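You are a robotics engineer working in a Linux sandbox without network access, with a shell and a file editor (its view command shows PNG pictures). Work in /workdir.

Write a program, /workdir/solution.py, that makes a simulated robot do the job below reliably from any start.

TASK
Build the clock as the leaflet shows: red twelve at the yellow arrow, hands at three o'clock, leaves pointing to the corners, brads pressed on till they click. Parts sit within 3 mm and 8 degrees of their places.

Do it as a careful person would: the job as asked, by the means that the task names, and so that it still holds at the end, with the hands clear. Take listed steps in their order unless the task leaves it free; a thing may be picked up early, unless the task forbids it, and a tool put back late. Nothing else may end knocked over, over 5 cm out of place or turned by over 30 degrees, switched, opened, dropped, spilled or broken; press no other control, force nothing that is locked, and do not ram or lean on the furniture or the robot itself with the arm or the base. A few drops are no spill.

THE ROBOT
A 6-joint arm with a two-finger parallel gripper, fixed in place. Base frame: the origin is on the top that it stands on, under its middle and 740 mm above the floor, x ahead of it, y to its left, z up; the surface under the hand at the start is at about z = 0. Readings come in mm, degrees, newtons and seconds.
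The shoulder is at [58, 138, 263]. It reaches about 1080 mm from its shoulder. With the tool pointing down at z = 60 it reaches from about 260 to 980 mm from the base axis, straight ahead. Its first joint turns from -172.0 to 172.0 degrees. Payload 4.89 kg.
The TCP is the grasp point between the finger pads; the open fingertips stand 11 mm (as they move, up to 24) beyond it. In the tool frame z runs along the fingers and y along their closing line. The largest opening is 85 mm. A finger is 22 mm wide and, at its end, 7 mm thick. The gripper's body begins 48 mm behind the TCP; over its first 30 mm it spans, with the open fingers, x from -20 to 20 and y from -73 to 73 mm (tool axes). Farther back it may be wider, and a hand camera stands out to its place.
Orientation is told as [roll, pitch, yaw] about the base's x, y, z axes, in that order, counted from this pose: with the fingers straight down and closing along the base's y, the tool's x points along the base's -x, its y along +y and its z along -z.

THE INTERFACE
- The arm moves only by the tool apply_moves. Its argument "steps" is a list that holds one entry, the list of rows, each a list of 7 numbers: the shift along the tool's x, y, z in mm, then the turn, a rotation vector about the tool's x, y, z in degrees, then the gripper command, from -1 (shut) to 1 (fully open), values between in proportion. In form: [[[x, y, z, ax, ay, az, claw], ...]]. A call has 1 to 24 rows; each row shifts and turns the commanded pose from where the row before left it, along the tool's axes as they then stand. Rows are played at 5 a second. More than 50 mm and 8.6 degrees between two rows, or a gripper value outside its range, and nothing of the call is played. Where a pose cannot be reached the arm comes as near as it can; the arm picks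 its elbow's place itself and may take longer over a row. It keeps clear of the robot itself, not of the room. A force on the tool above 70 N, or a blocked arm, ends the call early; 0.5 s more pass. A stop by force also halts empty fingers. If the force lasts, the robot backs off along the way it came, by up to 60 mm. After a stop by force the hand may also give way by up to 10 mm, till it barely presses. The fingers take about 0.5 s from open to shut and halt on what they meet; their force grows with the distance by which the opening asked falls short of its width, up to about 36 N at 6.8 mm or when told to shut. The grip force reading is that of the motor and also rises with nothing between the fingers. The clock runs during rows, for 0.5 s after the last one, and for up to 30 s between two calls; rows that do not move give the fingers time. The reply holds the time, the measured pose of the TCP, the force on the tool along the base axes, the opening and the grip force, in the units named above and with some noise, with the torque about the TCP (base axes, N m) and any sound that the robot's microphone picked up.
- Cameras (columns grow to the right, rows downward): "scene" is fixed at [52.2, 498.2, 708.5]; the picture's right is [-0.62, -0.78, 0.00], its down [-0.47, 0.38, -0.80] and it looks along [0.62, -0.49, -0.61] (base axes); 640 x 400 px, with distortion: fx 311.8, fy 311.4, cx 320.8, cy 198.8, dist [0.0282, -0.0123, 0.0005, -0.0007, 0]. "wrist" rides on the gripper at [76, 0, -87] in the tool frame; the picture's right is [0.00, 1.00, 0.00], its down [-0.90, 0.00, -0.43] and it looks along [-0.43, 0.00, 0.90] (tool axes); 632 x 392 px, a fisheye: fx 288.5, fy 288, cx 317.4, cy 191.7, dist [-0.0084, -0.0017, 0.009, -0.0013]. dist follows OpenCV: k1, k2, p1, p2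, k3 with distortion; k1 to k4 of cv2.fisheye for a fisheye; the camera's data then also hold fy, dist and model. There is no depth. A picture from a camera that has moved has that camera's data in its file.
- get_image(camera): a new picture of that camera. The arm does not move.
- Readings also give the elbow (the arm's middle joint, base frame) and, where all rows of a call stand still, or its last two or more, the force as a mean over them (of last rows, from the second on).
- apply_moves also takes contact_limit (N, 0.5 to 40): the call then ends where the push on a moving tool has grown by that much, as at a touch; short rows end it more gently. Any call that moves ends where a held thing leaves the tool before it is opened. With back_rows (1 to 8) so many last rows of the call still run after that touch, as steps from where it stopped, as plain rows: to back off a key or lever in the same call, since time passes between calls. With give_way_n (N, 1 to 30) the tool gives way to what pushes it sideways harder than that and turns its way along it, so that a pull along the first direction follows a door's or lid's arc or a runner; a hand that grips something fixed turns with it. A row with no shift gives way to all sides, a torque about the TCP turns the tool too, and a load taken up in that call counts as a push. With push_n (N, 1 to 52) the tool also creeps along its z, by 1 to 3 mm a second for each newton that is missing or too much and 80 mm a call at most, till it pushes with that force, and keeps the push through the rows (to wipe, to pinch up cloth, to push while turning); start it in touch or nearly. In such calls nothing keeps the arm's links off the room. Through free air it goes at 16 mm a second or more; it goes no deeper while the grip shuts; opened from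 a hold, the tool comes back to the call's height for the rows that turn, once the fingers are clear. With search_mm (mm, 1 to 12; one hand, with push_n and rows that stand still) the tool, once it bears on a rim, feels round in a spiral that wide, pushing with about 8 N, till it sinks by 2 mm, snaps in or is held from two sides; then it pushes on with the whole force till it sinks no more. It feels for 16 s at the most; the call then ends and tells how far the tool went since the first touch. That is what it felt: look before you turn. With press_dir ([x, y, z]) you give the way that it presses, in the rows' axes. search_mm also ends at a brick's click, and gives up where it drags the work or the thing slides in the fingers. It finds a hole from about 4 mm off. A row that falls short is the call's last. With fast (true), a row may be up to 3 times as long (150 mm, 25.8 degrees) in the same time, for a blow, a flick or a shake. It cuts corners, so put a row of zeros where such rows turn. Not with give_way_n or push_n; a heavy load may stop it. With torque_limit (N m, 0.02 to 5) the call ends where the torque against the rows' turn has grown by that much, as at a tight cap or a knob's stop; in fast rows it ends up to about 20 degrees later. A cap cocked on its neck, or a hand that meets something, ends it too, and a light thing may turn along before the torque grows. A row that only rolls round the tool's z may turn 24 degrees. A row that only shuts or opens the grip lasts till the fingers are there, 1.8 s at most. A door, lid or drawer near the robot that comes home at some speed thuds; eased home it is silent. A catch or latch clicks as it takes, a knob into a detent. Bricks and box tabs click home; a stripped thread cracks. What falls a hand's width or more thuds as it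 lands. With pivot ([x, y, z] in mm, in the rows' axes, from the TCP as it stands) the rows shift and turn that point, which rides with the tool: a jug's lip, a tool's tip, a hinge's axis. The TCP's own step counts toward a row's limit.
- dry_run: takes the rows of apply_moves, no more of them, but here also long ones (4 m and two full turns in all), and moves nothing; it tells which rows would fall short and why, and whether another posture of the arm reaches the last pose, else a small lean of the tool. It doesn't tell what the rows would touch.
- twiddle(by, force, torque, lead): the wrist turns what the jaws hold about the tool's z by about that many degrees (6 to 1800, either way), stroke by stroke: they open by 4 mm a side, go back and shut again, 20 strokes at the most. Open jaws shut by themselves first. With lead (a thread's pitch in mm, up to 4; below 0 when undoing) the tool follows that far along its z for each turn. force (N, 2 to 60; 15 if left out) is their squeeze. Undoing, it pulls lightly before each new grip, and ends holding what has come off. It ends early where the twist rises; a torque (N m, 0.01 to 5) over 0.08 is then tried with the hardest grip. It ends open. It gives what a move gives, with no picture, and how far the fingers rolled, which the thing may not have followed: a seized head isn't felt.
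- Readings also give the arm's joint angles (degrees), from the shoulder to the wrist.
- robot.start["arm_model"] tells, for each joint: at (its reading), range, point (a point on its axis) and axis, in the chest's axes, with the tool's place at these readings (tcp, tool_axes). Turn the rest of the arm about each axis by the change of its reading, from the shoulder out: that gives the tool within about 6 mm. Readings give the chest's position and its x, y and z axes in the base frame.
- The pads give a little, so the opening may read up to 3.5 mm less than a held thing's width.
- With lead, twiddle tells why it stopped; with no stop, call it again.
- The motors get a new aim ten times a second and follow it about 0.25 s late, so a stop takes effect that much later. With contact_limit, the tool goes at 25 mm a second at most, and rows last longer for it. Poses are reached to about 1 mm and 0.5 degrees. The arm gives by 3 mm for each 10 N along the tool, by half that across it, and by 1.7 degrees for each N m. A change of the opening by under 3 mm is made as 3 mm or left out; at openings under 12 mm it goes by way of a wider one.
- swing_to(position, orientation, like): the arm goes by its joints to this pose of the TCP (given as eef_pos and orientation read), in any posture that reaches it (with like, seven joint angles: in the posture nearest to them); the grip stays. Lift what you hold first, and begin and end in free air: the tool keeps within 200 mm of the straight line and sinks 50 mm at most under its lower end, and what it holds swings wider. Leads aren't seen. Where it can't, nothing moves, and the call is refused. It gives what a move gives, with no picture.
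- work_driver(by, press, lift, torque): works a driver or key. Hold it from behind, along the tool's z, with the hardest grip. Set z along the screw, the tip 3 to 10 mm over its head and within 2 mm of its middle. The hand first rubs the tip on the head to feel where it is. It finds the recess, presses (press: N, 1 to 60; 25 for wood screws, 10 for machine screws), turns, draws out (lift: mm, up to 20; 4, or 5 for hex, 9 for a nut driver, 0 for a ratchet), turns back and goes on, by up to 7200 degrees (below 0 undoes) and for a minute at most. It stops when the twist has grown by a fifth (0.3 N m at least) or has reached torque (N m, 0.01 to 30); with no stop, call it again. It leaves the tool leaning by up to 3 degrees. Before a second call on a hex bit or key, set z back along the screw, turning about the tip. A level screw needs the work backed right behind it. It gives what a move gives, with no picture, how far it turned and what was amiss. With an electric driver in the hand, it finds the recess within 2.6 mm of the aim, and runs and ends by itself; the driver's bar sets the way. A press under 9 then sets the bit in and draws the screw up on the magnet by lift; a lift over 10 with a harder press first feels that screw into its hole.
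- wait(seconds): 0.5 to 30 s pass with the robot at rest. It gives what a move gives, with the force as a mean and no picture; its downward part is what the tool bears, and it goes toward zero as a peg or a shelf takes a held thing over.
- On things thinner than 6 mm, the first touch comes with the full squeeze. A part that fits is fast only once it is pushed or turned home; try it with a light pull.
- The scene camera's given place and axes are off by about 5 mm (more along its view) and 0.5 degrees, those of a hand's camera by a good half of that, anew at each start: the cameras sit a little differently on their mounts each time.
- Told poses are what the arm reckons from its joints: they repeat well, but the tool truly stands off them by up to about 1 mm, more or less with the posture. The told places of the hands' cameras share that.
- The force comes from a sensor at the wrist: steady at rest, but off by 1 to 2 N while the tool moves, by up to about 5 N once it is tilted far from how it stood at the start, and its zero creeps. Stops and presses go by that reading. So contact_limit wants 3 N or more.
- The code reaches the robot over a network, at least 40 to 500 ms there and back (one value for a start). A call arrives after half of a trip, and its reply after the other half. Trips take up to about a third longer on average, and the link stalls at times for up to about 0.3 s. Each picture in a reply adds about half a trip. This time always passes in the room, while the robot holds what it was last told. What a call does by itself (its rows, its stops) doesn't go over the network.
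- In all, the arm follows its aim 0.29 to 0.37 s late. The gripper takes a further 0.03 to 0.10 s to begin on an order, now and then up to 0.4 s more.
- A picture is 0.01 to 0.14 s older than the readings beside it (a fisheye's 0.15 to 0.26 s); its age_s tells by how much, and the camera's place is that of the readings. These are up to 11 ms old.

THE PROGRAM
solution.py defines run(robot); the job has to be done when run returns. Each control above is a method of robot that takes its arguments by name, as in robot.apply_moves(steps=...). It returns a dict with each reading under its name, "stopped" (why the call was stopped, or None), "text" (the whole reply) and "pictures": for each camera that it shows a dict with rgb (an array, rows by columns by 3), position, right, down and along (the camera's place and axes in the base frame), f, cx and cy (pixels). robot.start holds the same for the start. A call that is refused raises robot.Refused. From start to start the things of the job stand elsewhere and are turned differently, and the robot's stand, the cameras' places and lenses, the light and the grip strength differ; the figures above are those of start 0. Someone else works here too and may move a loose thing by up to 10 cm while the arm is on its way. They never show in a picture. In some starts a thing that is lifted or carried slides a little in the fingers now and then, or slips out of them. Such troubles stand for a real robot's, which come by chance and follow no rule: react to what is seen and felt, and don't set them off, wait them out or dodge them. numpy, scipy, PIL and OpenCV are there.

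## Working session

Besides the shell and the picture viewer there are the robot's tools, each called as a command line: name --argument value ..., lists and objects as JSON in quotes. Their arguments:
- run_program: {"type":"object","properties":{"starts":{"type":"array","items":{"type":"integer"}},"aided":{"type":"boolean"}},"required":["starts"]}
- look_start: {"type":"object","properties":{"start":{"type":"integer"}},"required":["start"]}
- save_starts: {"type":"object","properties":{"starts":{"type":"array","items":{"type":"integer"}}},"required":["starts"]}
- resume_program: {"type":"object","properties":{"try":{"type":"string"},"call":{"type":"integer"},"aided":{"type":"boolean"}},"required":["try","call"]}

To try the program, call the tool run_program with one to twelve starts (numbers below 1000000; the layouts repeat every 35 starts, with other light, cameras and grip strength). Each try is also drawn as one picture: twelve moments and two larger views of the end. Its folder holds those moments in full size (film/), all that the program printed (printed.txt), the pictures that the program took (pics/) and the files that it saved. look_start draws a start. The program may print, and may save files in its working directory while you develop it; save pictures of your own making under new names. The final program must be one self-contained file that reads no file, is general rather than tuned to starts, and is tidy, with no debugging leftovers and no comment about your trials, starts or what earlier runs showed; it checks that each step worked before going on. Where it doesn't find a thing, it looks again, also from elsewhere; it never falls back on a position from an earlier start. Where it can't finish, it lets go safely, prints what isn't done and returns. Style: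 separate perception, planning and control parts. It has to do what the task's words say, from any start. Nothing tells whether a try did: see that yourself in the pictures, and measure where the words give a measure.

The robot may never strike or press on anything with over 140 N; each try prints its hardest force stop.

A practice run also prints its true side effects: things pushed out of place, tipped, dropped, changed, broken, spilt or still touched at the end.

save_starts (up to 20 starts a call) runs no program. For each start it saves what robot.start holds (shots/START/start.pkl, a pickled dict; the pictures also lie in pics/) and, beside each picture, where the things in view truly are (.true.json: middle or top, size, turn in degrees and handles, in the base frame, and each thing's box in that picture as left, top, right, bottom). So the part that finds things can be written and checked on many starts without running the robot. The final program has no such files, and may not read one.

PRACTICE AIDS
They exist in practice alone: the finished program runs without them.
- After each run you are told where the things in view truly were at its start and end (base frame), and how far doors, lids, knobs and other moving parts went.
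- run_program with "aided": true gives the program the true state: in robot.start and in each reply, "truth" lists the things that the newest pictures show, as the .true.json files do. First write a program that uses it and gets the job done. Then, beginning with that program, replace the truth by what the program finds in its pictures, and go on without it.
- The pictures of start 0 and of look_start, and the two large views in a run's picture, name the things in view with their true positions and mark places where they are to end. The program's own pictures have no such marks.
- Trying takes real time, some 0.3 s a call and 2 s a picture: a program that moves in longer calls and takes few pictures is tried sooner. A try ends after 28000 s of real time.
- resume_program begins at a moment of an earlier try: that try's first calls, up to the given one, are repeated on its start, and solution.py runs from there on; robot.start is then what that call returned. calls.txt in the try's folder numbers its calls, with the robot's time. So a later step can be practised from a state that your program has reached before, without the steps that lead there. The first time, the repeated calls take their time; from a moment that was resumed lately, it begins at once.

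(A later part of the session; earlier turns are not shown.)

```bash
cd /workdir && cat src/c_parts.py
```

```text
# ======================================================================================
# The kit: what its parts look like, where they are held and where they belong.
# A part's z runs along its bore or stem, from the face that it rests on when in place.
# ======================================================================================

# Log-chroma against the mat, its spread along and across the hue, and the log-lightness.
COLOURS = {
    "mat": ((0.0, 0.001), 0.045, 0.04, (-9, 9)),
    "white": ((0.07, 0.03), 0.045, 0.04, (-0.8, 9)),
    "silver": ((0.06, 0.01), 0.04, 0.05, (-1.0, 9)),
    "cream": ((0.10, 0.12), 0.09, 0.04, (-0.8, 9)),
    "black": ((0.03, -0.04), 0.2, 0.2, (-9, -0.95)),
    "wood": ((0.26, 0.32), 0.16, 0.06, (-9, 9)),
    "teal": ((-0.68, 0.0), 0.38, 0.14, (-9, 9)),
    "gold": ((0.28, 0.84), 0.36, 0.09, (-9, 9)),
    "orange": ((0.64, 0.59), 0.33, 0.1, (-9, 9)),
    "red": ((1.05, 0.1), 0.58, 0.2, (-9, 9)),
    "yellow": ((0.22, 0.95), 0.45, 0.13, (-9, 9)),
    "blue": ((-0.3, -0.37), 0.28, 0.13, (-9, 9)),
    "green": ((-0.37, 0.72), 0.48, 0.24, (-9, 9)),
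}

BORE = 3.5
STEM = 14.0


def tube(inner, outer, bottom, top, sides=24):
    return lathe([(inner, bottom), (outer, bottom), (outer, top), (inner, top), (inner, bottom)],
                 sides)


def rod(radius, bottom, top, sides=24, at=(0, 0, 0)):
    return lathe([(0, bottom), (radius, bottom), (radius, top), (0, top)], sides, at)


class Handle:
    """Where the jaws can take a part: between two heights, closing along its y turned by any of
    the sides, round a point that lies the offset along that line."""

    def __init__(self, width, bottom, top, sides=range(0, 360, 15), offset=0.0, awkward=0.0):
        self.width, self.bottom, self.top, self.awkward = width, bottom, top, awkward
        self.sides, self.offset = np.array(sides), offset


class Kind:
    """A kind of part: the coloured pieces that one sees, and the solid that one can touch.

    slack is how far the part's true outline may stray from that of its pieces."""

    def __init__(self, name, pieces, handles, solid=None, middle=None, is_round=True, slack=0.3,
                 lying_tilt=0):
        self.name, self.handles, self.is_round, self.slack = name, handles, is_round, slack
        self.lying_tilt = lying_tilt
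        self.colours = [colour for colour, _ in pieces]
        self.shape = Shape([triangles for _, triangles in pieces])
        self.solid = self.shape.triangles if solid is None else np.concatenate(solid)
        self.corners = np.unique(self.solid.reshape(-1, 3).round(2), axis=0)
        self.has_stem = self.corners[:, 2].min() < -1
        low, high = self.shape.vertices.min(axis=0), self.shape.vertices.max(axis=0)
        self.middle = (low + high) / 2 if middle is None else np.array(middle, float)
        self.radius = np.linalg.norm(self.shape.vertices - self.middle, axis=1).max()


def gear(colour, inner, root, tip):
    return Kind(f"{colour} gear", [(colour, tube(inner, (root + tip) / 2, 0, 3, 36)),
                                   (colour, tube(BORE, 8, 0, 12))],
                [Handle(16, 3, 12), Handle(2 * tip, 0, 3, awkward=6)],
                [rod(tip, 0, 3), rod(8, 0, 12)], slack=0.5)


def clock_hand(name, length, half_width, widest_at):
    outline = [(2.25, 6), (half_width, widest_at), (0, length), (-half_width, widest_at),
               (-2.25, 6)]
    return Kind(name, [("black", tube(BORE, 7, 0, 9)), ("black", prism(outline, 1, 3))],
                [Handle(14, 0, 9)], middle=(0, 0, 4.5), is_round=False)


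def stem():
    return lathe([(0, 0.4 - STEM), (1.8, 0.4 - STEM), (3, 2.4 - STEM), (3, 0.5)], 12)


def flower(colour):
    head = lathe([(0, 6.2), (8.5, 6.2), (17.8, 10.7), (17.8, 11.7), (16, 15.2), (2.5, 19.5),
                  (0, 19.5)], 21)
    return Kind(f"{colour} flower",
                [(colour, head), ("green", stem()), ("green", rod(6, 0.5, 6.2, 16))],
                [Handle(35, 6, 18)], [stem(), rod(6, 0, 6, 12), rod(17.5, 6, 18)], (0, 0, 8), slack=1.0, lying_tilt=54)


def sprig():
    def blade(direction, length, half_width):
        along = np.array([0.2, 0.4, 0.6, 0.8, 1, 0.8, 0.6, 0.4, 0.2])
        across = np.array([0.45, 0.9, 1, 0.65, 0, -0.65, -1, -0.9, -0.45])
        corners = np.stack([half_width * across, length * along, 6.5 + 4 * along], axis=1)
        return "green", sheet(corners) @ turn(Z, direction).T

    hub = lathe([(0, 0), (8, 0), (8, 11), (0, 14)])
    fan = [(5, 6), (17, 19), (17, 24), (0, 36), (-17, 24), (-17, 19), (-5, 6)]
    return Kind("leaf sprig", [("green", hub), ("green", stem()), blade(0, 33.5, 8.3),
                               blade(34.5, 27.5, 6.3), blade(-34.5, 27.5, 6.3)],
                [Handle(16, 0, 14), Handle(44, 4, 13, (0,), 14, awkward=4)],
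                [stem(), rod(8, 0, 14), prism(fan, 7, 10)], (0, 9, 4), is_round=False, slack=0.8,
                lying_tilt=-36)


RING = Kind("dial ring", [("cream", tube(43.5, 62, 0, 8, 72))],
            [Handle(20, 0, 8, range(0, 360, 15), 52)])
BOBBIN = Kind("bobbin", [("wood", tube(BORE, 8, 0, 13))], [Handle(16, 0, 13)])
TEAL_GEAR, GOLD_GEAR = gear("teal", 16, 20.5, 23.7), gear("gold", 19.5, 24.5, 27.8)
WHITE_GEAR, ORANGE_GEAR = gear("white", 11.5, 16.5, 19.7), gear("orange", 20.5, 25.5, 28.6)
HOUR_HAND = clock_hand("hour hand", 34, 5, 23.5)
MINUTE_HAND = clock_hand("minute hand", 53, 3.5, 38)
BRAD = Kind("brad", [("silver", lathe([(0, 6), (BORE, 6), (BORE, 0), (7.8, 0), (7.8, 7), (6.6, 9.3),
                                       (3.8, 11.2), (0, 12)]))], [Handle(15.5, 0, 9)])
BLUE_FLOWER, RED_FLOWER, YELLOW_FLOWER = flower("blue"), flower("red"), flower("yellow")
SPRIG = sprig()

# The plaque's frame lies in the middle of its face, y toward the yellow arrow.
PLAQUE_HALF, PLAQUE_THICKNESS = (130, 95), 20
BOSS_RADIUS, BOSS_HEIGHT = 43, 6
POSTS = {"teal": (-95.4, -58.0, 18), "gold": (-97.3, 52.2, 18), "white": (-55.1, 69.1, 31),
         "orange": (-88.4, -3.0, 31), "arbor": (0, 0, 34.5)}
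EYELETS = [(60, 67.6), (98, 27), (98, -27), (60, -67.6), (108, 74.6), (108, -74.6)]


def rectangle(half, height=0):
    return [(sx * half[0], sy * half[1], height) for sx, sy in ((-1, -1), (1, -1), (1, 1), (-1, 1))]


def post(x, y, height):
    return lathe([(3, 0), (3, height - 2), (1.6, height), (0, height)], 12, (x, y, 0))


PLAQUE = Shape([sheet(rectangle(PLAQUE_HALF)), lathe([(BOSS_RADIUS, BOSS_HEIGHT), (0, BOSS_HEIGHT)], 64)]
               + [lathe([(6.25, 0.1), (BORE, 0.1)], 16, (x, y, 0)) for x, y in EYELETS]
               + [sheet([(0, 66, 0.1), (9, 87, 0.1), (-9, 87, 0.1)])]
               + [post(*place) for place in POSTS.values()], spacing=3)
PLAQUE_SOLID = [prism([corner[:2] for corner in rectangle(PLAQUE_HALF)], -PLAQUE_THICKNESS, 0),
                rod(BOSS_RADIUS, 0, BOSS_HEIGHT, 48)] + [post(*place) for place in POSTS.values()]
ARROW = (0, 80, 0)


class Seat:
    """A part's place on the plaque; entry is how far above it the part first engages."""

    def __init__(self, name, kind, place, height, entry, yaw=None):
        self.name, self.kind, self.entry, self.any_turn = name, kind, entry, yaw is None
        self.pose = pose((*place[:2], height), turn(Z, yaw or 0))


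def on_post(name, kind, post_name, height, yaw=None):
    return Seat(name, kind, POSTS[post_name], height, POSTS[post_name][2] - height, yaw)


# The seats in the leaflet's order.
SEATS = [
    Seat("dial ring", RING, (0, 0), 0, BOSS_HEIGHT, yaw=0),
    on_post("bobbin for the white gear", BOBBIN, "white", 0),
    on_post("bobbin for the orange gear", BOBBIN, "orange", 0),
    on_post("teal gear", TEAL_GEAR, "teal", 0),
    on_post("gold gear", GOLD_GEAR, "gold", 0),
    on_post("white gear", WHITE_GEAR, "white", 13),
    on_post("orange gear", ORANGE_GEAR, "orange", 13),
    on_post("hour hand", HOUR_HAND, "arbor", 7.5, yaw=-90),
    on_post("minute hand", MINUTE_HAND, "arbor", 16.5, yaw=0),
    on_post("brad of the teal gear", BRAD, "teal", 12),
    on_post("brad of the gold gear", BRAD, "gold", 12),
    on_post("brad of the white gear", BRAD, "white", 25),
    on_post("brad of the orange gear", BRAD, "orange", 25),
    on_post("brad of the hands", BRAD, "arbor", 25.5),
    Seat("blue flower", BLUE_FLOWER, EYELETS[0], 0, STEM),
    Seat("upper red flower", RED_FLOWER, EYELETS[1], 0, STEM),
    Seat("yellow flower", YELLOW_FLOWER, EYELETS[2], 0, STEM),
    Seat("lower red flower", RED_FLOWER, EYELETS[3], 0, STEM),
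    Seat("upper leaves", SPRIG, EYELETS[4], 0, STEM, yaw=-47),
    Seat("lower leaves", SPRIG, EYELETS[5], 0, STEM, yaw=-133),
]

# The workplace: a mat, two wooden racks on it, and the leaflet leaning at its far edge.
MAT_HALF, MAT_TOP = (420, 170), 8.0
MAT = Shape([sheet(rectangle(MAT_HALF))], spacing=6)
RACK_HALVES, RACK_HEIGHT = [(125, 20), (55, 20)], 18.0
RACKS = [Shape([sheet(rectangle(half))], spacing=3) for half in RACK_HALVES]
LEAFLET_HALF, LEAFLET_LEAN = (210.5, 151), 29
LEAFLET = Shape([(sheet(rectangle(LEAFLET_HALF)) + (0, LEAFLET_HALF[1], 0))
                 @ turn(X, 90 - LEAFLET_LEAN).T + 6 * Z], spacing=6)


def rack_solid(half):
    return box((-half[0], -half[1], -RACK_HEIGHT), (*half, 0))
```

```bash
cd /workdir && cat src/d_sight.py
```

```text
# ======================================================================================
# Perception: pictures of the hand camera, and fitting shapes to them.
# ======================================================================================

class Camera:
    """What has been learnt about the hand camera: its true seat and how it renders the mat."""

    def __init__(self):
        self.seat = np.eye(4)
        self.mat_chroma = np.zeros(2, np.float32)


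class View:
    """One picture, with the tool's pose and opening when it was taken."""

    def __init__(self, camera, picture, tool, opening):
        axes = np.array([picture["right"], picture["down"], picture["along"]], float).T
        self.told = pose(picture["position"], Rotation.from_matrix(axes).as_matrix())
        self.camera, self.tool, self.opening, self.rgb = camera, tool, opening, picture["rgb"]
        self.focal = np.array([picture["f"], picture["fy"]])
        self.centre = np.array([picture["cx"], picture["cy"]])
        self.distortion = np.array(picture["dist"])
        self.fingers = apply(tool, hand_triangles(opening))
        self.forget()

    def forget(self):
        """Drops what was worked out from the picture."""
        self._layers = {}

    @property
    def pose(self):
        return self.told @ self.camera.seat

    @property
    def eye(self):
        return self.pose[:3, 3]

    def lens(self, points):
        """The pixels of points that are given in the camera's axes."""
        radius = np.hypot(points[..., 0], points[..., 1]) + 1e-9
        off_axis = np.arctan2(radius, points[..., 2])
        bent = off_axis * np.polyval([*self.distortion[::-1], 1], off_axis ** 2)
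        return points[..., :2] * (bent / radius)[..., None] * self.focal + self.centre

    def project(self, points):
        return self.lens(apply(invert(self.pose), points))

    def in_frame(self, pixels):
        size = np.array(self.rgb.shape[1::-1])
        return (((pixels > 3) & (pixels < size - 4)).all(axis=-1)
                & (np.linalg.norm(pixels - self.centre, axis=-1) < 0.485 * size[0]))

    def shows(self, points):
        points = np.atleast_2d(points)
        return self.in_frame(self.project(points)) & ~hidden_behind(self.fingers, self.eye, points)

    def layer(self, name):
        """The picture as "contrast", "chroma", "open" (not covered by the hand) or a colour."""
        if name not in self._layers:
            make = {"contrast": self._contrast, "chroma": self._chroma, "open": self._open}
            self._layers[name] = make[name]() if name in make else self._likeness(*COLOURS[name])
        return self._layers[name]

    def _contrast(self):
        red, green, blue = np.moveaxis(self.rgb.astype(np.float32), 2, 0)
        return np.dstack([blurred((red + green + blue) / 3, 0.5), blurred(red - green, 0.8),
                          blurred((red + green) / 2 - blue, 0.8)])

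    def _chroma(self):
        red, green, blue = np.moveaxis(np.log(blurred(self.rgb.astype(np.float32), 0.8) + 6), 2, 0)
        lightness = (red + green + blue) / 3
        usual = np.percentile(lightness[:len(lightness) * 2 // 3:4, ::4], 60)
        return np.dstack([red - green, green - blue, lightness - usual])

    def _open(self):
        rows, columns = np.indices(self.rgb.shape[:2])
        mask = self.in_frame(np.dstack([columns, rows])).astype(np.float32)
        for part in hand_boxes(self.opening):
            outline = self.project(apply(self.tool, box_points(*part, 8)))
            cv2.fillConvexPoly(mask, cv2.convexHull(outline.round().astype(np.int32)), 0)
        return mask

    def _likeness(self, chroma, along, across, lightness):
        layer, hue = self.layer("chroma"), unit(chroma).astype(np.float32)
        off = layer[..., :2] - self.camera.mat_chroma - np.float32(chroma)
        spread = (off @ hue / along) ** 2 + (off @ (hue[::-1] * np.float32((1, -1))) / across) ** 2
        inside = np.minimum(layer[..., 2] - lightness[0], lightness[1] - layer[..., 2])
        return np.clip(0.5 + inside / 0.4, 0, 1) / (1 + spread ** 3)


def blurred(image, sigma):
    return cv2.GaussianBlur(image, (0, 0), sigma)


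def sampled(image, pixels, smooth=cv2.INTER_LINEAR):
    """The image at a 2-d array of pixels."""
    return cv2.remap(image, pixels.astype(np.float32), None, smooth,
                     borderMode=cv2.BORDER_REPLICATE)


def edge_profiles(shape, colours, view, placed, screens, reach):
    """Looks across each visible edge of a shape, placed in the camera's axes, for a contrast.

    Gives the edge points, their pixels, normals and weights, and for each of them the offsets
    and strengths of the contrasts found, or None if nothing of the shape shows."""
    index, contour = shape.visible_edges(invert(placed)[:3, 3])
    pixels = view.lens(apply(placed, shape.points[index]))
    seen = view.in_frame(pixels) & ~hidden_behind(
        np.concatenate([view.fingers, *screens]), view.eye,
        apply(view.pose @ placed, shape.points[index]))
    if not seen.any():
        return None
    index, contour, pixels = index[seen], contour[seen], pixels[seen]
    points = shape.points[index]
    along, inward = (10 * (view.lens(apply(placed, points + 0.1 * direction[index])) - pixels)
                     for direction in (shape.tangents, shape.inward))
    weights = np.minimum(np.linalg.norm(along, axis=1) * shape.lengths[index] / 3, 1)
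    along = unit(along)
    normals = along[:, ::-1] * (1, -1)
    normals *= np.where(np.sum(normals * inward, axis=1) > 0, -1, 1)[:, None]
    offsets = np.arange(-np.ceil(reach) - 2, np.ceil(reach) + 2.1, 0.5)
    lines = pixels[:, None] + offsets[:, None] * normals[:, None]
    profile = sum(sampled(view.layer("contrast"), lines + k * along[:, None], cv2.INTER_CUBIC)
                  for k in (-1, 0, 1)) / 3
    slope = np.linalg.norm(profile[:, 4:-2] - profile[:, 2:-4], axis=2)
    before, here, after = slope[:, :-2], slope[:, 1:-1], slope[:, 2:]
    peak = (here > before) & (here >= after)
    exact = offsets[4:-4] + 0.25 * peak * (before - after) / np.minimum(before - 2 * here + after, -1e-6)
    strength = peak * (here ** 2 / (here ** 2 + 3.0 ** 2)) ** 2
    for colour in set(colours):
        own = (np.array(colours) == colour)[shape.piece[index]]
        if own.any():
            likeness = sampled(view.layer(colour), lines[own])
            inside, outside = likeness[:, :-8], likeness[:, 8:] * (colour != "wood")
            strength[own] *= np.where(contour[own, None], (0.15 + 0.85 * inside) * (1 - 0.6 * outside),
                                      0.1 + 0.6 * np.maximum(inside, outside))
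    return points, pixels, normals, weights, exact, strength


def align(shape, views, place, freedom, widths, colours=(), screens=()):
    """Fits a shape's edges to the pictures; gives the best parameters and a score up to 1.

    place(parameters, view) is the shape's pose in the camera's axes, freedom tells how far
    each parameter may be from zero, and widths (mm) how far from each edge to look, by rounds."""
    freedom = np.asarray(freedom, float)
    free, values, score = np.flatnonzero(freedom), np.zeros(len(freedom)), 0.0
    for width in widths:
        found = []
        for view in views:
            placed = place(values, view)
            spread = np.hypot(0.7, width * view.focal[0] / np.linalg.norm(placed[:3, 3]))
            profiles = edge_profiles(shape, colours, view, placed, screens, 2.5 * spread)
            if profiles is not None:
                points, pixels, normals, weights, offsets, strength = profiles
                moved = [view.lens(apply(place(values + step, view), points)) - pixels
                         for step in 1e-3 * np.eye(len(values))[free]]
                slopes = 1e3 * np.sum(np.array(moved) * normals, axis=2).T
                found.append((slopes / spread, weights, offsets / spread, strength))
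        if not found:
            return values, 0.0
        change = np.zeros(len(free))
        for _ in range(5):
            normal = np.diag(freedom[free] ** -2)
            pull, support = -normal @ values[free], 0.0
            for slopes, weights, offsets, strength in found:
                votes = strength * np.exp(-0.5 * (offsets - (slopes @ change)[:, None]) ** 2)
                total = votes.sum(axis=1)
                trust = weights / (total + 0.2)
                normal = normal + slopes.T @ (slopes * (trust * total)[:, None])
                pull = pull + slopes.T @ (trust * np.sum(votes * offsets, axis=1))
                support += weights @ votes.max(axis=1)
            change = np.linalg.solve(normal, pull)
        values[free] += change
        score = support / (sum(entry[1].sum() for entry in found) + 2)
    return values, score


def refine(kind, views, guess, freedom, reach=2.5, screens=()):
    """The pose of a part near the guess, and its score; freedom is in mm and degrees."""
    centred = guess @ pose(kind.middle)

    def moved(values):
        return nudged(centred, values) @ pose(-kind.middle)

    widths = [w for w in (4, 2.5, 1.6, 1.0, 0.6) if kind.slack < w <= reach] + [kind.slack] * 2
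    values, score = align(kind.shape, views, lambda values, view: invert(view.pose) @ moved(values),
                          freedom, widths, kind.colours, screens)
    return moved(values), score


def overlap(kind, views, placed):
    """How well the colours of a part in this pose cover those in the pictures, from 0 to 1."""
    colours = sorted(set(kind.colours))
    paint = 1 + np.array([colours.index(colour) for colour in kind.colours])[kind.shape.owner]
    triangles = apply(placed, kind.shape.triangles)
    common, either = np.zeros(len(colours)), np.full(len(colours), 30.0)
    for view in views:
        middle = apply(placed, kind.middle)
        half = int(1.35 * kind.radius * view.focal[0] / np.linalg.norm(middle - view.eye))
        corner = view.project(middle).round() - half
        corners = (16 * (view.project(triangles) - corner)).astype(np.int32)
        canvas = np.zeros((2 * half + 1,) * 2, np.uint8)
        for k in np.argsort(-np.linalg.norm(triangles.mean(axis=1) - view.eye, axis=1)):
            cv2.fillConvexPoly(canvas, corners[k], int(paint[k]), shift=4)
        pixels = corner + np.dstack(np.indices(canvas.shape)[::-1])
        near = ndimage.distance_transform_edt(canvas == 0) < 8 * half / kind.radius
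        counted = near * sampled(view.layer("open"), pixels)
        for k, colour in enumerate(colours):
            drawn, seen = counted * (canvas == k + 1), counted * sampled(view.layer(colour), pixels)
            common[k] += np.minimum(drawn, seen).sum()
            either[k] += np.maximum(drawn, seen).sum()
    weights = np.sqrt(either)
    return weights @ (common / either) / weights.sum()


def edge_field(contrast, sigma):
    """Edge directions as doubled angles, so that the two ways across an edge count alike."""
    dy, dx = np.gradient(contrast, axis=(0, 1))
    xx, yy, xy = (np.sum(a * b, axis=2) for a, b in ((dx, dx), (dy, dy), (dx, dy)))
    field = np.dstack([xx - yy, 2 * xy]) / (xx + yy + 3.0 ** 2)[..., None]
    return blurred(field, sigma) * sigma * 1.2


def fields_at(view, pixels, colours, sigma):
    """Edge directions and the slopes of the colours, two channels each, on a grid of pixels."""
    fields = [edge_field(sampled(view.layer("contrast"), pixels), sigma)]
    for colour in colours:
        dy, dx = np.gradient(blurred(sampled(view.layer(colour), pixels), 1.3 * sigma))
        fields.append(-3.2 * sigma * np.dstack([dx, dy]))
    return np.dstack(fields) * sampled(view.layer("open"), pixels)[..., None]


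def edge_channels(along, inward, contour):
    """What edges that run in these directions give in the channels of fields_at."""
    normals = unit(along[:, 1::-1] * (1, -1))
    normals *= np.where(np.sum(normals * inward[:, :2], axis=1) > 0, -1, 1)[:, None]
    return np.stack([normals[:, 0] ** 2 - normals[:, 1] ** 2, 2 * normals.prod(axis=1),
                     normals[:, 0] * contour, normals[:, 1] * contour])


def match_table(kind, view, centre, rotations, reach):
    """How well the part, in each rotation, matches a picture when shifted across the sight.

    Gives the table (rotation, row, column) and the matrix that turns a shift into a cell."""
    cell, stride = 0.75 * max(1, kind.radius / 40), 2
    sight = centre - view.eye
    frame = turn_onto(Z, sight)
    shifts = int(reach / cell / stride) + 1
    inner = int(1.15 * kind.radius / cell) + 2
    ticks = np.arange(-inner - shifts * stride, inner + shifts * stride + 1) * cell
    pixels = view.project(centre + np.dstack(np.meshgrid(ticks, ticks)) @ frame[:, :2].T)
    colours = sorted(set(kind.colours))
    fields = fields_at(view, pixels, colours, (1.0 + kind.slack) / 0.75)
    side = 2 * inner + 1
    windows = np.lib.stride_tricks.sliding_window_view(fields, (side, side), axis=(0, 1))
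    windows = windows[::stride, ::stride]

    shape = kind.shape
    outlines = [shape.edges_from(-sight @ rotation) for rotation in rotations]
    owner = np.concatenate([np.full(len(index), k) for k, (index, _) in enumerate(outlines)])
    index, contour = (np.concatenate(column) for column in zip(*outlines))
    turned = (frame.T @ rotations)[owner]
    points, along, inward = (np.einsum("nij,nj->ni", turned, v[index]) for v in (
        shape.points - kind.middle, shape.tangents, shape.inward))
    depth = np.linalg.norm(sight)
    spots = np.clip((points[:, :2] * depth / (depth + points[:, 2:]) / cell).round() + inner,
                    0, side - 1).astype(int)
    weights = np.linalg.norm(along[:, :2], axis=1) * shape.lengths[index] * np.where(contour, 1, 0.5)
    weights /= np.bincount(owner, weights)[owner]
    first = 2 + 2 * np.array([colours.index(c) for c in kind.colours])[shape.piece[index]]
    channels = np.stack([0 * first, 0 * first + 1, first, first + 1])
    values = weights * edge_channels(along, inward, contour)
    used, columns = np.unique((channels * side + spots[:, 1]) * side + spots[:, 0], return_inverse=True)
    templates = sparse.csr_matrix((values.ravel(), (np.tile(owner, 4), columns.ravel())),
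                                  (len(rotations), len(used)), np.float32)
    seen = windows[(slice(None), slice(None), *np.unravel_index(used, windows.shape[2:]))]
    table = templates @ np.ascontiguousarray(seen.reshape(-1, len(used)).T)
    return table.reshape(-1, *windows.shape[:2]), frame[:, :2] / (cell * stride)


def search(kind, views, centre, reach, rotations, floors, count):
    """The likeliest poses of a part within reach of the centre, with its foot between the floors."""
    ticks = np.arange(-reach, reach + 0.1, 1.5)
    depths = -np.min((kind.corners - kind.middle) @ rotations[:, 2].T, axis=0)
    heights = np.arange(floors[0] + depths.min() - 1, floors[1] + depths.max() + 1.1, 2.0)
    centre = np.array([*centre[:2], heights.mean()])
    level = np.stack(np.meshgrid(ticks, ticks, [0]), axis=-1).reshape(-1, 3)
    offsets = level + (heights - centre[2])[:, None, None] * Z
    lookups = []
    for view in views:
        sight = centre - view.eye
        flat = offsets / (1 + offsets @ sight / (sight @ sight))[..., None]
        widest = np.abs(flat @ turn_onto(Z, sight)[:, :2]).max()
        table, to_cell = match_table(kind, view, centre, rotations, widest)
        cells = (flat @ to_cell).round().astype(int) + table.shape[1] // 2
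        lookups.append((table.reshape(len(table), -1), cells @ (1, table.shape[1])))
    scores, places = np.full(len(rotations), -9.0), np.zeros((len(rotations), 3))
    for k, height in enumerate(heights):
        total = sum(table[:, cells[k]] for table, cells in lookups)
        foot = height - depths
        better = (foot > floors[0] - 2) & (foot < floors[1] + 2) & (total.max(axis=1) > scores)
        scores[better] = total.max(axis=1)[better]
        places[better] = centre + offsets[k, total.argmax(axis=1)[better]]
    poses = []
    for k in np.argsort(-scores):
        T = pose(places[k], rotations[k]) @ pose(-kind.middle)
        if all(misturn(kind, T, other) > 28 for other in poses):
            poses.append(T)
            if len(poses) == count:
                break
    return poses


def misturn(kind, A, B):
    """The angle between two poses of a part, as far as it can be seen on the part."""
    if kind.is_round:
        return angle(A[:3, 2], B[:3, 2])
    return np.linalg.norm(turn_between(A, B))


def all_rotations(kind):
    """Rotations that cover every way in which the part can lie, the upright ones first."""
    spins = [np.eye(3)] if kind.is_round else [turn(Z, a) for a in range(0, 360, 18)]
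    axes = [Z, -Z, *sphere_directions(220 if kind.is_round else 110)]
    return np.array([turn_onto(Z, axis) @ spin for axis in axes for spin in spins])


class Plan:
    """A level grid on which pictures are laid out as seen from above."""

    def __init__(self, centre, reach, cell, height):
        ticks = np.arange(-reach, reach + cell / 2, cell)
        x, y = np.meshgrid(centre[0] + ticks, centre[1] + ticks)
        self.cell, self.points = cell, np.dstack([x, y, np.full_like(x, height)])

    def fields(self, view, colours, sigma):
        return fields_at(view, view.project(self.points), colours, sigma)

    def mosaic(self, views, colours, sigma):
        covers = sum(sampled(view.layer("open"), view.project(self.points)) for view in views)
        return sum(self.fields(view, colours, sigma) for view in views) / (covers[..., None] + 0.3)

    def template(self, shape, yaws, middle=(0, 0, 0)):
        """A shape's edges from above, averaged over the yaws, in the channels of fields_at."""
        index, contour = shape.visible_edges(middle + 1e4 * Z)
        half = int(np.linalg.norm((shape.points - middle)[:, :2], axis=1).max() / self.cell) + 1
        template = np.zeros((2 * half + 1, 2 * half + 1, 4), np.float32)
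        for yaw in yaws:
            points, along, inward = (v[index] @ turn(Z, yaw).T for v in (
                shape.points - middle, shape.tangents, shape.inward))
            weights = np.linalg.norm(along[:, :2], axis=1) * shape.lengths[index]
            column, row = (points[:, :2] / self.cell).round().astype(int).T + half
            np.add.at(template, (row, column),
                      (edge_channels(along, inward, contour) * weights / weights.sum()).T)
        return template / len(yaws)

    @staticmethod
    def match(fields, template):
        return sum(cv2.filter2D(fields[..., k], -1, template[..., k], borderType=cv2.BORDER_CONSTANT)
                   for k in range(fields.shape[2]))

    def best_places(self, fields, shape, yaws, count):
        """The level poses in which the shape matches the fields best."""
        places = []
        for yaw in yaws:
            _, score, _, (column, row) = cv2.minMaxLoc(self.match(fields, self.template(shape, [yaw])))
            places.append((score, pose(self.points[row, column], turn(Z, yaw))))
        return [T for _, T in sorted(places, key=lambda place: -place[0])[:count]]

    def peaks(self, scores, spacing, least):
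        size = int(spacing / self.cell) * 2 + 1
        top = (scores == cv2.dilate(scores, np.ones((size, size), np.uint8))) & (scores > least)
        return scores[top], self.points[top]


def settle(shape, views, guess, freedom, widths, colours=(), screens=()):
    """The pose of a piece of the workplace near the guess, and its score."""
    values, score = align(shape, views, lambda values, view: invert(view.pose) @ nudged(guess, values),
                          freedom, widths, colours, screens)
    return nudged(guess, values), score
```

```bash
cd /workdir && cat src/e_scene.py src/g_kinematics.py
```

```text
SURE, LIKELY = 0.9, 0.6    # the quality of a fit


class Part:
    """A part that has been found; seat is the place on the plaque that it has taken, if any."""

    def __init__(self, kind, placed, quality):
        self.kind, self.pose, self.quality, self.seat = kind, placed, quality, None

    @property
    def middle(self):
        return apply(self.pose, self.kind.middle)

    @property
    def tilt(self):
        return angle(self.pose[:3, 2], Z)

    @property
    def solid(self):
        return apply(self.pose, self.kind.solid)

    def covers(self, point, margin):
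        """Whether the part's outline from above, widened by the margin, holds the point."""
        outline = cv2.convexHull(apply(self.pose, self.kind.corners)[:, :2].astype(np.float32))
        inside = cv2.pointPolygonTest(outline, tuple(map(float, point[:2])), True)
        return inside > -margin and (self.kind is not RING or inside < 18.5 + margin)


class Scene:
    """Where everything stands, as far as the pictures have shown."""

    BORDER = np.array([125, 125])

    def __init__(self):
        self.camera = Camera()
        self.plaque = self.mat = self.leaflet = None
        self.racks, self.parts = [], []

    def furniture(self):
        """Triangles of all that is neither a part nor flat."""
        pieces = [stand_triangles()]
        if self.plaque is not None:
            pieces += [apply(self.plaque, piece) for piece in PLAQUE_SOLID]
        if self.leaflet is not None:
            pieces.append(apply(self.leaflet, LEAFLET.triangles))
        pieces += [apply(T, rack_solid(half)) for T, half in zip(self.racks, RACK_HALVES)]
        return np.concatenate(pieces)

    def screens(self, point, but=None, within=75):
        """Triangles of what may hide things near the point."""
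        return [self.furniture()] + [
            part.solid for part in self.parts if part is not but
            and np.linalg.norm(part.middle - point) < within + part.kind.radius]

    def floor_at(self, points):
        """The height of the table, mat, rack or plaque under each point."""
        points = np.atleast_2d(points)
        floor = np.zeros(len(points))
        for T, half in [(self.mat, MAT_HALF), *zip(self.racks, RACK_HALVES), (self.plaque, PLAQUE_HALF)]:
            floor[(np.abs(apply(invert(T), points)[:, :2]) < half).all(axis=1)] = T[2, 3]
        return floor

    def floors_round(self, point, reach):
        floors = self.floor_at(point + box_points((-reach, -reach, 0), (reach, reach, 0), reach / 3))
        return floors.min(), floors.max()

    def on_workplace(self, points):
        return (np.abs(apply(invert(self.mat), points)[:, :2]) < MAT_HALF + self.BORDER).all(axis=1)

    def move_plaque(self, placed):
        for part in self.parts:
            if part.seat is not None:
                part.pose = placed @ invert(self.plaque) @ part.pose
        self.plaque = placed

    # ---- the workplace ---------------------------------------------------------------

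    def find_plaque(self, views):
        """Looks for the plaque all over the table."""
        plan = Plan((450, 0), 600, 2.5, MAT_TOP + PLAQUE_THICKNESS)
        guesses = plan.best_places(plan.mosaic(views, [], 1.5), PLAQUE, range(0, 360, 4), 4)
        fits = [settle(PLAQUE, views, guess @ pose(rotation=turn(Z, half_turn)),
                       [9, 9, 5, 0, 0, 3], (8, 5, 3, 2))
                for guess in guesses for half_turn in (0, 180)]
        fits = [(T, score) for T, score in fits if score > 0.35 and arrow_shows(views, T)]
        if fits:
            self.move_plaque(max(fits, key=lambda fit: fit[1])[0])
        return bool(fits)

    def find_mat(self, views):
        """Takes the mat's colour from round the plaque, then finds the mat and the leaflet."""
        margin = box_points((-170, -130, -PLAQUE_THICKNESS), (170, 130, -PLAQUE_THICKNESS), 8)
        margin = apply(self.plaque, margin[(np.abs(margin[:, :2]) > (150, 115)).any(axis=1)])
        chroma = np.concatenate([sampled(view.layer("chroma"), view.project(margin)[None])[0][
            view.shows(margin), :2] for view in views])
        crowd = (np.linalg.norm(chroma[:, None] - chroma[::4], axis=2) < 0.03).sum(axis=0)
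        near = np.linalg.norm(chroma - chroma[::4][crowd.argmax()], axis=1) < 0.04
        self.camera.mat_chroma = np.median(chroma[near], axis=0)
        plan = Plan(self.plaque[:2, 3], 620, 4, MAT_TOP)
        guess = plan.best_places(plan.mosaic(views, ["mat"], 1.5), MAT, range(0, 180, 2), 1)[0]
        if guess[:3, 1] @ guess[:3, 3] < 0:
            guess = guess @ pose(rotation=turn(Z, 180))
        self.mat, score = settle(MAT, views, guess, [9, 9, 0, 0, 0, 3], (10, 6, 4, 2), ["mat"],
                                 [self.furniture()])
        fits = [settle(LEAFLET, views, self.mat @ pose((x, MAT_HALF[1] + 10, -MAT_TOP)),
                       [15, 15, 0, 0, 0, 2], (15, 10, 6, 3), ["white"], [self.furniture()])
                for x in range(-200, 201, 40)]
        self.leaflet, leaflet_score = max(fits, key=lambda fit: fit[1])
        return score > 0.2 and leaflet_score > 0.2

    def calibrate(self, views):
        """Fits the plaque's pose and the camera's seat on the hand together."""
        def place(values, view):
            return invert(view.told @ nudged(np.eye(4), values[6:])) @ nudged(self.plaque, values)

        values, score = align(PLAQUE, views, place, [8, 8, 8, 0.05, 0.05, 2, 4, 4, 4, 0.5, 0.5, 0.5],
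                              (7, 5, 4, 2.5, 1.5, 1, 0.5, 0.3, 0.3))
        self.camera.seat, self.plaque = nudged(np.eye(4), values[6:]), nudged(self.plaque, values)
        return score > 0.4

    def find_racks(self, views):
        """Refines the mat and the leaflet in closer pictures, and finds the racks on the mat."""
        self.racks, screens = [], [self.furniture()]
        self.mat = settle(MAT, views, self.mat, [9, 9, 0, 0, 0, 1], (6, 4, 2, 1, 0.5), ["mat"],
                          screens)[0]
        self.leaflet = settle(LEAFLET, views, self.leaflet, [8, 8, 0, 0, 0, 1], (6, 4, 2, 1),
                              ["white"], [stand_triangles()])[0]
        plan = Plan(self.mat[:2, 3], 460, 2, MAT_TOP + RACK_HEIGHT)
        fields = plan.mosaic(views, ["wood"], 1.5) * np.float32((0.3, 0.3, 1, 1))
        taken = [(self.plaque, PLAQUE_HALF)]
        fields *= (np.abs(apply(invert(self.mat), plan.points)[..., :2]) < MAT_HALF).all(axis=2)[..., None]
        for shape, half in zip(RACKS, RACK_HALVES):
            for T, size in taken:
                fields[(np.abs(apply(invert(T), plan.points)[..., :2]) < np.add(size, 10)).all(axis=2)] = 0
            guess = plan.best_places(fields, shape, range(0, 180, 3), 1)[0]
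            self.racks.append(settle(shape, views, guess, [9, 9, 0, 0, 0, 3], (4, 2, 1, 0.5),
                                     ["wood"], screens)[0])
            taken.append((self.racks[-1], half))

    # ---- the parts -------------------------------------------------------------------

    def hints(self, kinds, views):
        """For each kind, places where the pictures suggest such a part, the most striking first."""
        found, templates, furniture = {kind: [] for kind in kinds}, {}, self.furniture()
        colours = sorted({kind.colours[0] for kind in kinds})
        for view in views:
            reach = min(view.eye[2] - 14, 300)
            plan = Plan(view.eye + reach * view.pose[:3, :3] @ unit((0, -0.25, 1)), reach, 1.25, 14)
            fields = plan.fields(view, colours, 1.3)
            view.forget()
            for kind in kinds:
                if kind not in templates:
                    templates[kind] = hint_template(plan, kind)
                first = 2 + 2 * colours.index(kind.colours[0])
                scores, points = plan.peaks(
                    plan.match(fields[..., [0, 1, first, first + 1]], templates[kind]), 10, 0.04)
                if len(points):
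                    points = self.landing(view.eye, points)
                    good = (self.on_workplace(points) & (angle(points - view.eye, -Z) < 50)
                            & ~hidden_behind(furniture, view.eye, points + 3 * Z))
                    if not kind.has_stem:
                        scores = np.where(points[:, 2] > MAT_TOP + 12, 0.5, 1) * scores
                    found[kind] += zip(scores[good], points[good])
        places = {kind: [] for kind in kinds}
        for kind in kinds:
            for _, point in sorted(found[kind], key=lambda peak: -peak[0]):
                if all(np.linalg.norm(point - other) > 12 for other in places[kind]):
                    places[kind].append(point)
        return places

    def landing(self, eye, points):
        """Where the lines of sight through the points first come a part's height above a floor."""
        result = points.copy()
        for floor in (0, MAT_TOP, MAT_TOP + RACK_HEIGHT, self.plaque[2, 3]):
            there = eye + (points - eye) * ((floor + 9 - eye[2]) / (points[:, 2:] - eye[2]))
            landed = self.floor_at(there) > floor - 1
            result[landed] = there[landed]
        return result

    def fit(self, kind, views, centre, reach, but=None):
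        """The part that best explains the pictures within reach of the centre, or None."""
        screens = self.screens(centre, but)
        views = [view for view in views if view.shows(centre)[0]
                 and not hidden_behind(screens[0], view.eye, centre[None] + 4 * Z)[0]]
        if not views:
            return None
        views = sorted(views, key=lambda view: np.linalg.norm(view.eye - centre))[:3]
        low, high = self.floors_round(centre, kind.radius + reach / 2)
        floors = (min(low, high - STEM) if high > MAT_TOP + 1 else low), high
        rotations = all_rotations(kind)
        tilts = angle(rotations[:, :, 2], Z)
        parts = [self.judge(kind, views, guess, screens)
                 for group, count in ((tilts < 1, 2), (tilts > 179, 1), (tilts < 181, 4))
                 for guess in search(kind, views, centre, reach, rotations[group], floors, count)]
        return max(parts, key=lambda part: part.quality)

    def judge(self, kind, views, guess, screens):
        """The part near the guess: level if that fits as well, and rated by pictures and footing."""
        placed, score = refine(kind, views, guess, [3, 3, 3, 12, 12, 12], 2.5, screens)
        middle, tilt = apply(placed, kind.middle), angle(placed[:3, 2], Z)
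        if tilt < 14 or angle(guess[:3, 2], Z) < 1:
            level = pose(middle, turn_onto(placed[:3, 2], Z) @ placed[:3, :3]) @ pose(-kind.middle)
            level, level_score = refine(kind, views, level, [2, 2, 2, 0, 0, 0 if kind.is_round else 8],
                                        1.6, screens)
            low, high = self.floors_round(middle, 0.7 * kind.radius)
            if level_score > score * (0.8 if low == high else 0.96):
                placed, score = level, level_score + 0.06
        corners = apply(placed, kind.corners)
        floors = self.floor_at(corners)
        in_hole = (kind.corners[:, 2] < -1) & (floors > MAT_TOP + 1)
        gap = np.min((corners[:, 2] - floors)[~in_hole])
        doubt = np.clip(0.03 * (abs(gap) - 3), 0, 0.25)
        # Wood on the wooden table shows by its edges alone.
        colour = 2.5 * score - 1.2 if kind is BOBBIN else overlap(kind, views, placed)
        return Part(kind, placed, score + colour - doubt)

    def find_parts(self, wanted, views):
        """Adds parts to those that are known; wanted tells how many of each kind, at most."""
        self.log = {}
        for kind, hints in self.hints(list(wanted), views).items():
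            fits, tries = [], wanted[kind] + (16 if kind in (BOBBIN, BRAD) else 5)
            for hint in hints:
                sure = best_apart([fit for fit in fits if fit.quality > SURE], self.parts)
                if not tries or len(sure) >= wanted[kind]:
                    break
                if not claimed(hint, self.parts + sure):
                    tries -= 1
                    fits += filter(None, [self.fit(kind, views, hint, 11)])
            self.log[kind] = sorted(fits, key=lambda fit: -fit.quality)
            likely = [fit for fit in fits if fit.quality > LIKELY]
            self.parts += best_apart(likely, self.parts)[:wanted[kind]]
        for view in views:
            view.forget()


def claimed(point, parts):
    """Whether the point lies in or under one of the parts."""
    return any(part.covers(point, 1) and part.middle[2] > point[2] - 14 for part in parts)


def best_apart(fits, known):
    """The fits, best first, without those that lie in a better one or in a known part."""
    chosen = []
    for fit in sorted(fits, key=lambda fit: -fit.quality):
        if not claimed(fit.middle, known + chosen):
            chosen.append(fit)
    return chosen


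def hint_template(plan, kind):
    """A part from above, turned every way; only parts of dull colours are sought by their edges."""
    if kind.is_round:
        template = plan.template(kind.shape, range(0, 360, 10), kind.middle)
    else:
        template = plan.template(Shape([rod(12 if kind is SPRIG else 7, 0, 1)]), range(0, 360, 10))
    template[..., :2] *= 1.0 if kind in (BOBBIN, BRAD) else 0.15
    return template


def arrow_shows(views, plaque):
    """Whether there is something yellow where the plaque in this pose has its arrow."""
    arrow = apply(plaque, [ARROW])
    return any(sampled(view.layer("chroma"), view.project(arrow)[None])[0, 0, 1] > 0.5
               for view in views if view.shows(arrow)[0])
class Kinematics:
    """Forward and inverse kinematics for many poses at once, from the robot's own arm model."""

    MARGIN = np.array([5, 5, 2.5, 5, 5, 7])

    def __init__(self, start):
        model = start["arm_model"]
        chest = pose(start["chest position"], np.array(start["chest axes"]).T)
        self.used = np.flatnonzero(np.linalg.norm(model["axis"], axis=1) > 0.5)
        self.axes = unit(np.array(model["axis"])[self.used]) @ chest[:3, :3].T
        self.points = apply(chest, np.array(model["point"])[self.used])
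        self.home = np.array(model["at"])[self.used]
        self.limits = np.array(model["range"])[self.used]
        self.tool = chest @ pose(model["tcp"], np.array(model["tool_axes"]).T)

    def forward(self, joints):
        """Tool poses, and a point on and the direction of each joint's axis."""
        T = np.tile(np.eye(4), (len(joints), 1, 1))
        points, axes = [], []
        for axis, point, change in zip(self.axes, self.points, (joints - self.home).T):
            points.append(T[:, :3, :3] @ point + T[:, :3, 3])
            axes.append(T[:, :3, :3] @ axis)
            step = np.tile(np.eye(4), (len(joints), 1, 1))
            step[:, :3, :3] = Rotation.from_rotvec(np.radians(change)[:, None] * axis).as_matrix()
            step[:, :3, 3] = point - step[:, :3, :3] @ point
            T = T @ step
        return T @ self.tool, np.stack(points, axis=1), np.stack(axes, axis=1)

    def inverse(self, tools):
        """Joint angles for tool poses, in the posture of the start, and which are in reach."""
        joints = np.tile(self.home, (len(tools), 1))
        offset, at_home = (tools[:, :3, 3] - self.points[0]).T, self.tool[:3, 3] - self.points[0]
        swing = heading(offset) - heading(at_home)
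        joints[:, 0] += swing
        joints[:, -1] += wrap(swing - yaw_of(tools) + yaw_of(self.tool))
        low, high = self.limits[:, 0] + self.MARGIN, self.limits[:, 1] - self.MARGIN
        lever = 250.0
        for _ in range(24):
            now, points, axes = self.forward(joints)
            twist = Rotation.from_matrix(tools[:, :3, :3] @ now[:, :3, :3].transpose(0, 2, 1))
            error = np.hstack([tools[:, :3, 3] - now[:, :3, 3], lever * twist.as_rotvec()])
            if np.abs(error).max() < 0.2:
                break
            J = np.concatenate([np.cross(axes, now[:, None, :3, 3] - points), lever * axes], axis=2)
            step = np.degrees(np.linalg.solve(J @ J.transpose(0, 2, 1) + 60 * np.eye(6),
                                              J @ error[..., None])[..., 0])
            joints += step / np.maximum(1, np.abs(step).max(axis=1, keepdims=True) / 20)
            joints[:, :-1] = np.clip(joints[:, :-1], low[:-1], high[:-1])
        joints[:, -1] = wrap(joints[:, -1])
        in_range = (joints[:, -1] > low[-1]) & (joints[:, -1] < high[-1])
        return joints, in_range & (np.abs(error).max(axis=1) < 1)


def yaw_of(tools):
    """The turn of tool poses about their own axis, counted from the upright pose."""
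    R = tools[..., :3, :3] @ TOOL_DOWN
    return np.degrees(np.arctan2(R[..., 1, 0] - R[..., 0, 1], R[..., 0, 0] + R[..., 1, 1]))


def tool_pose(position, yaw, direction=-Z):
    """A tool that points in a direction and is turned by yaw about it."""
    return pose(position, turn_onto(-Z, direction) @ turn(Z, yaw) @ TOOL_DOWN)
```

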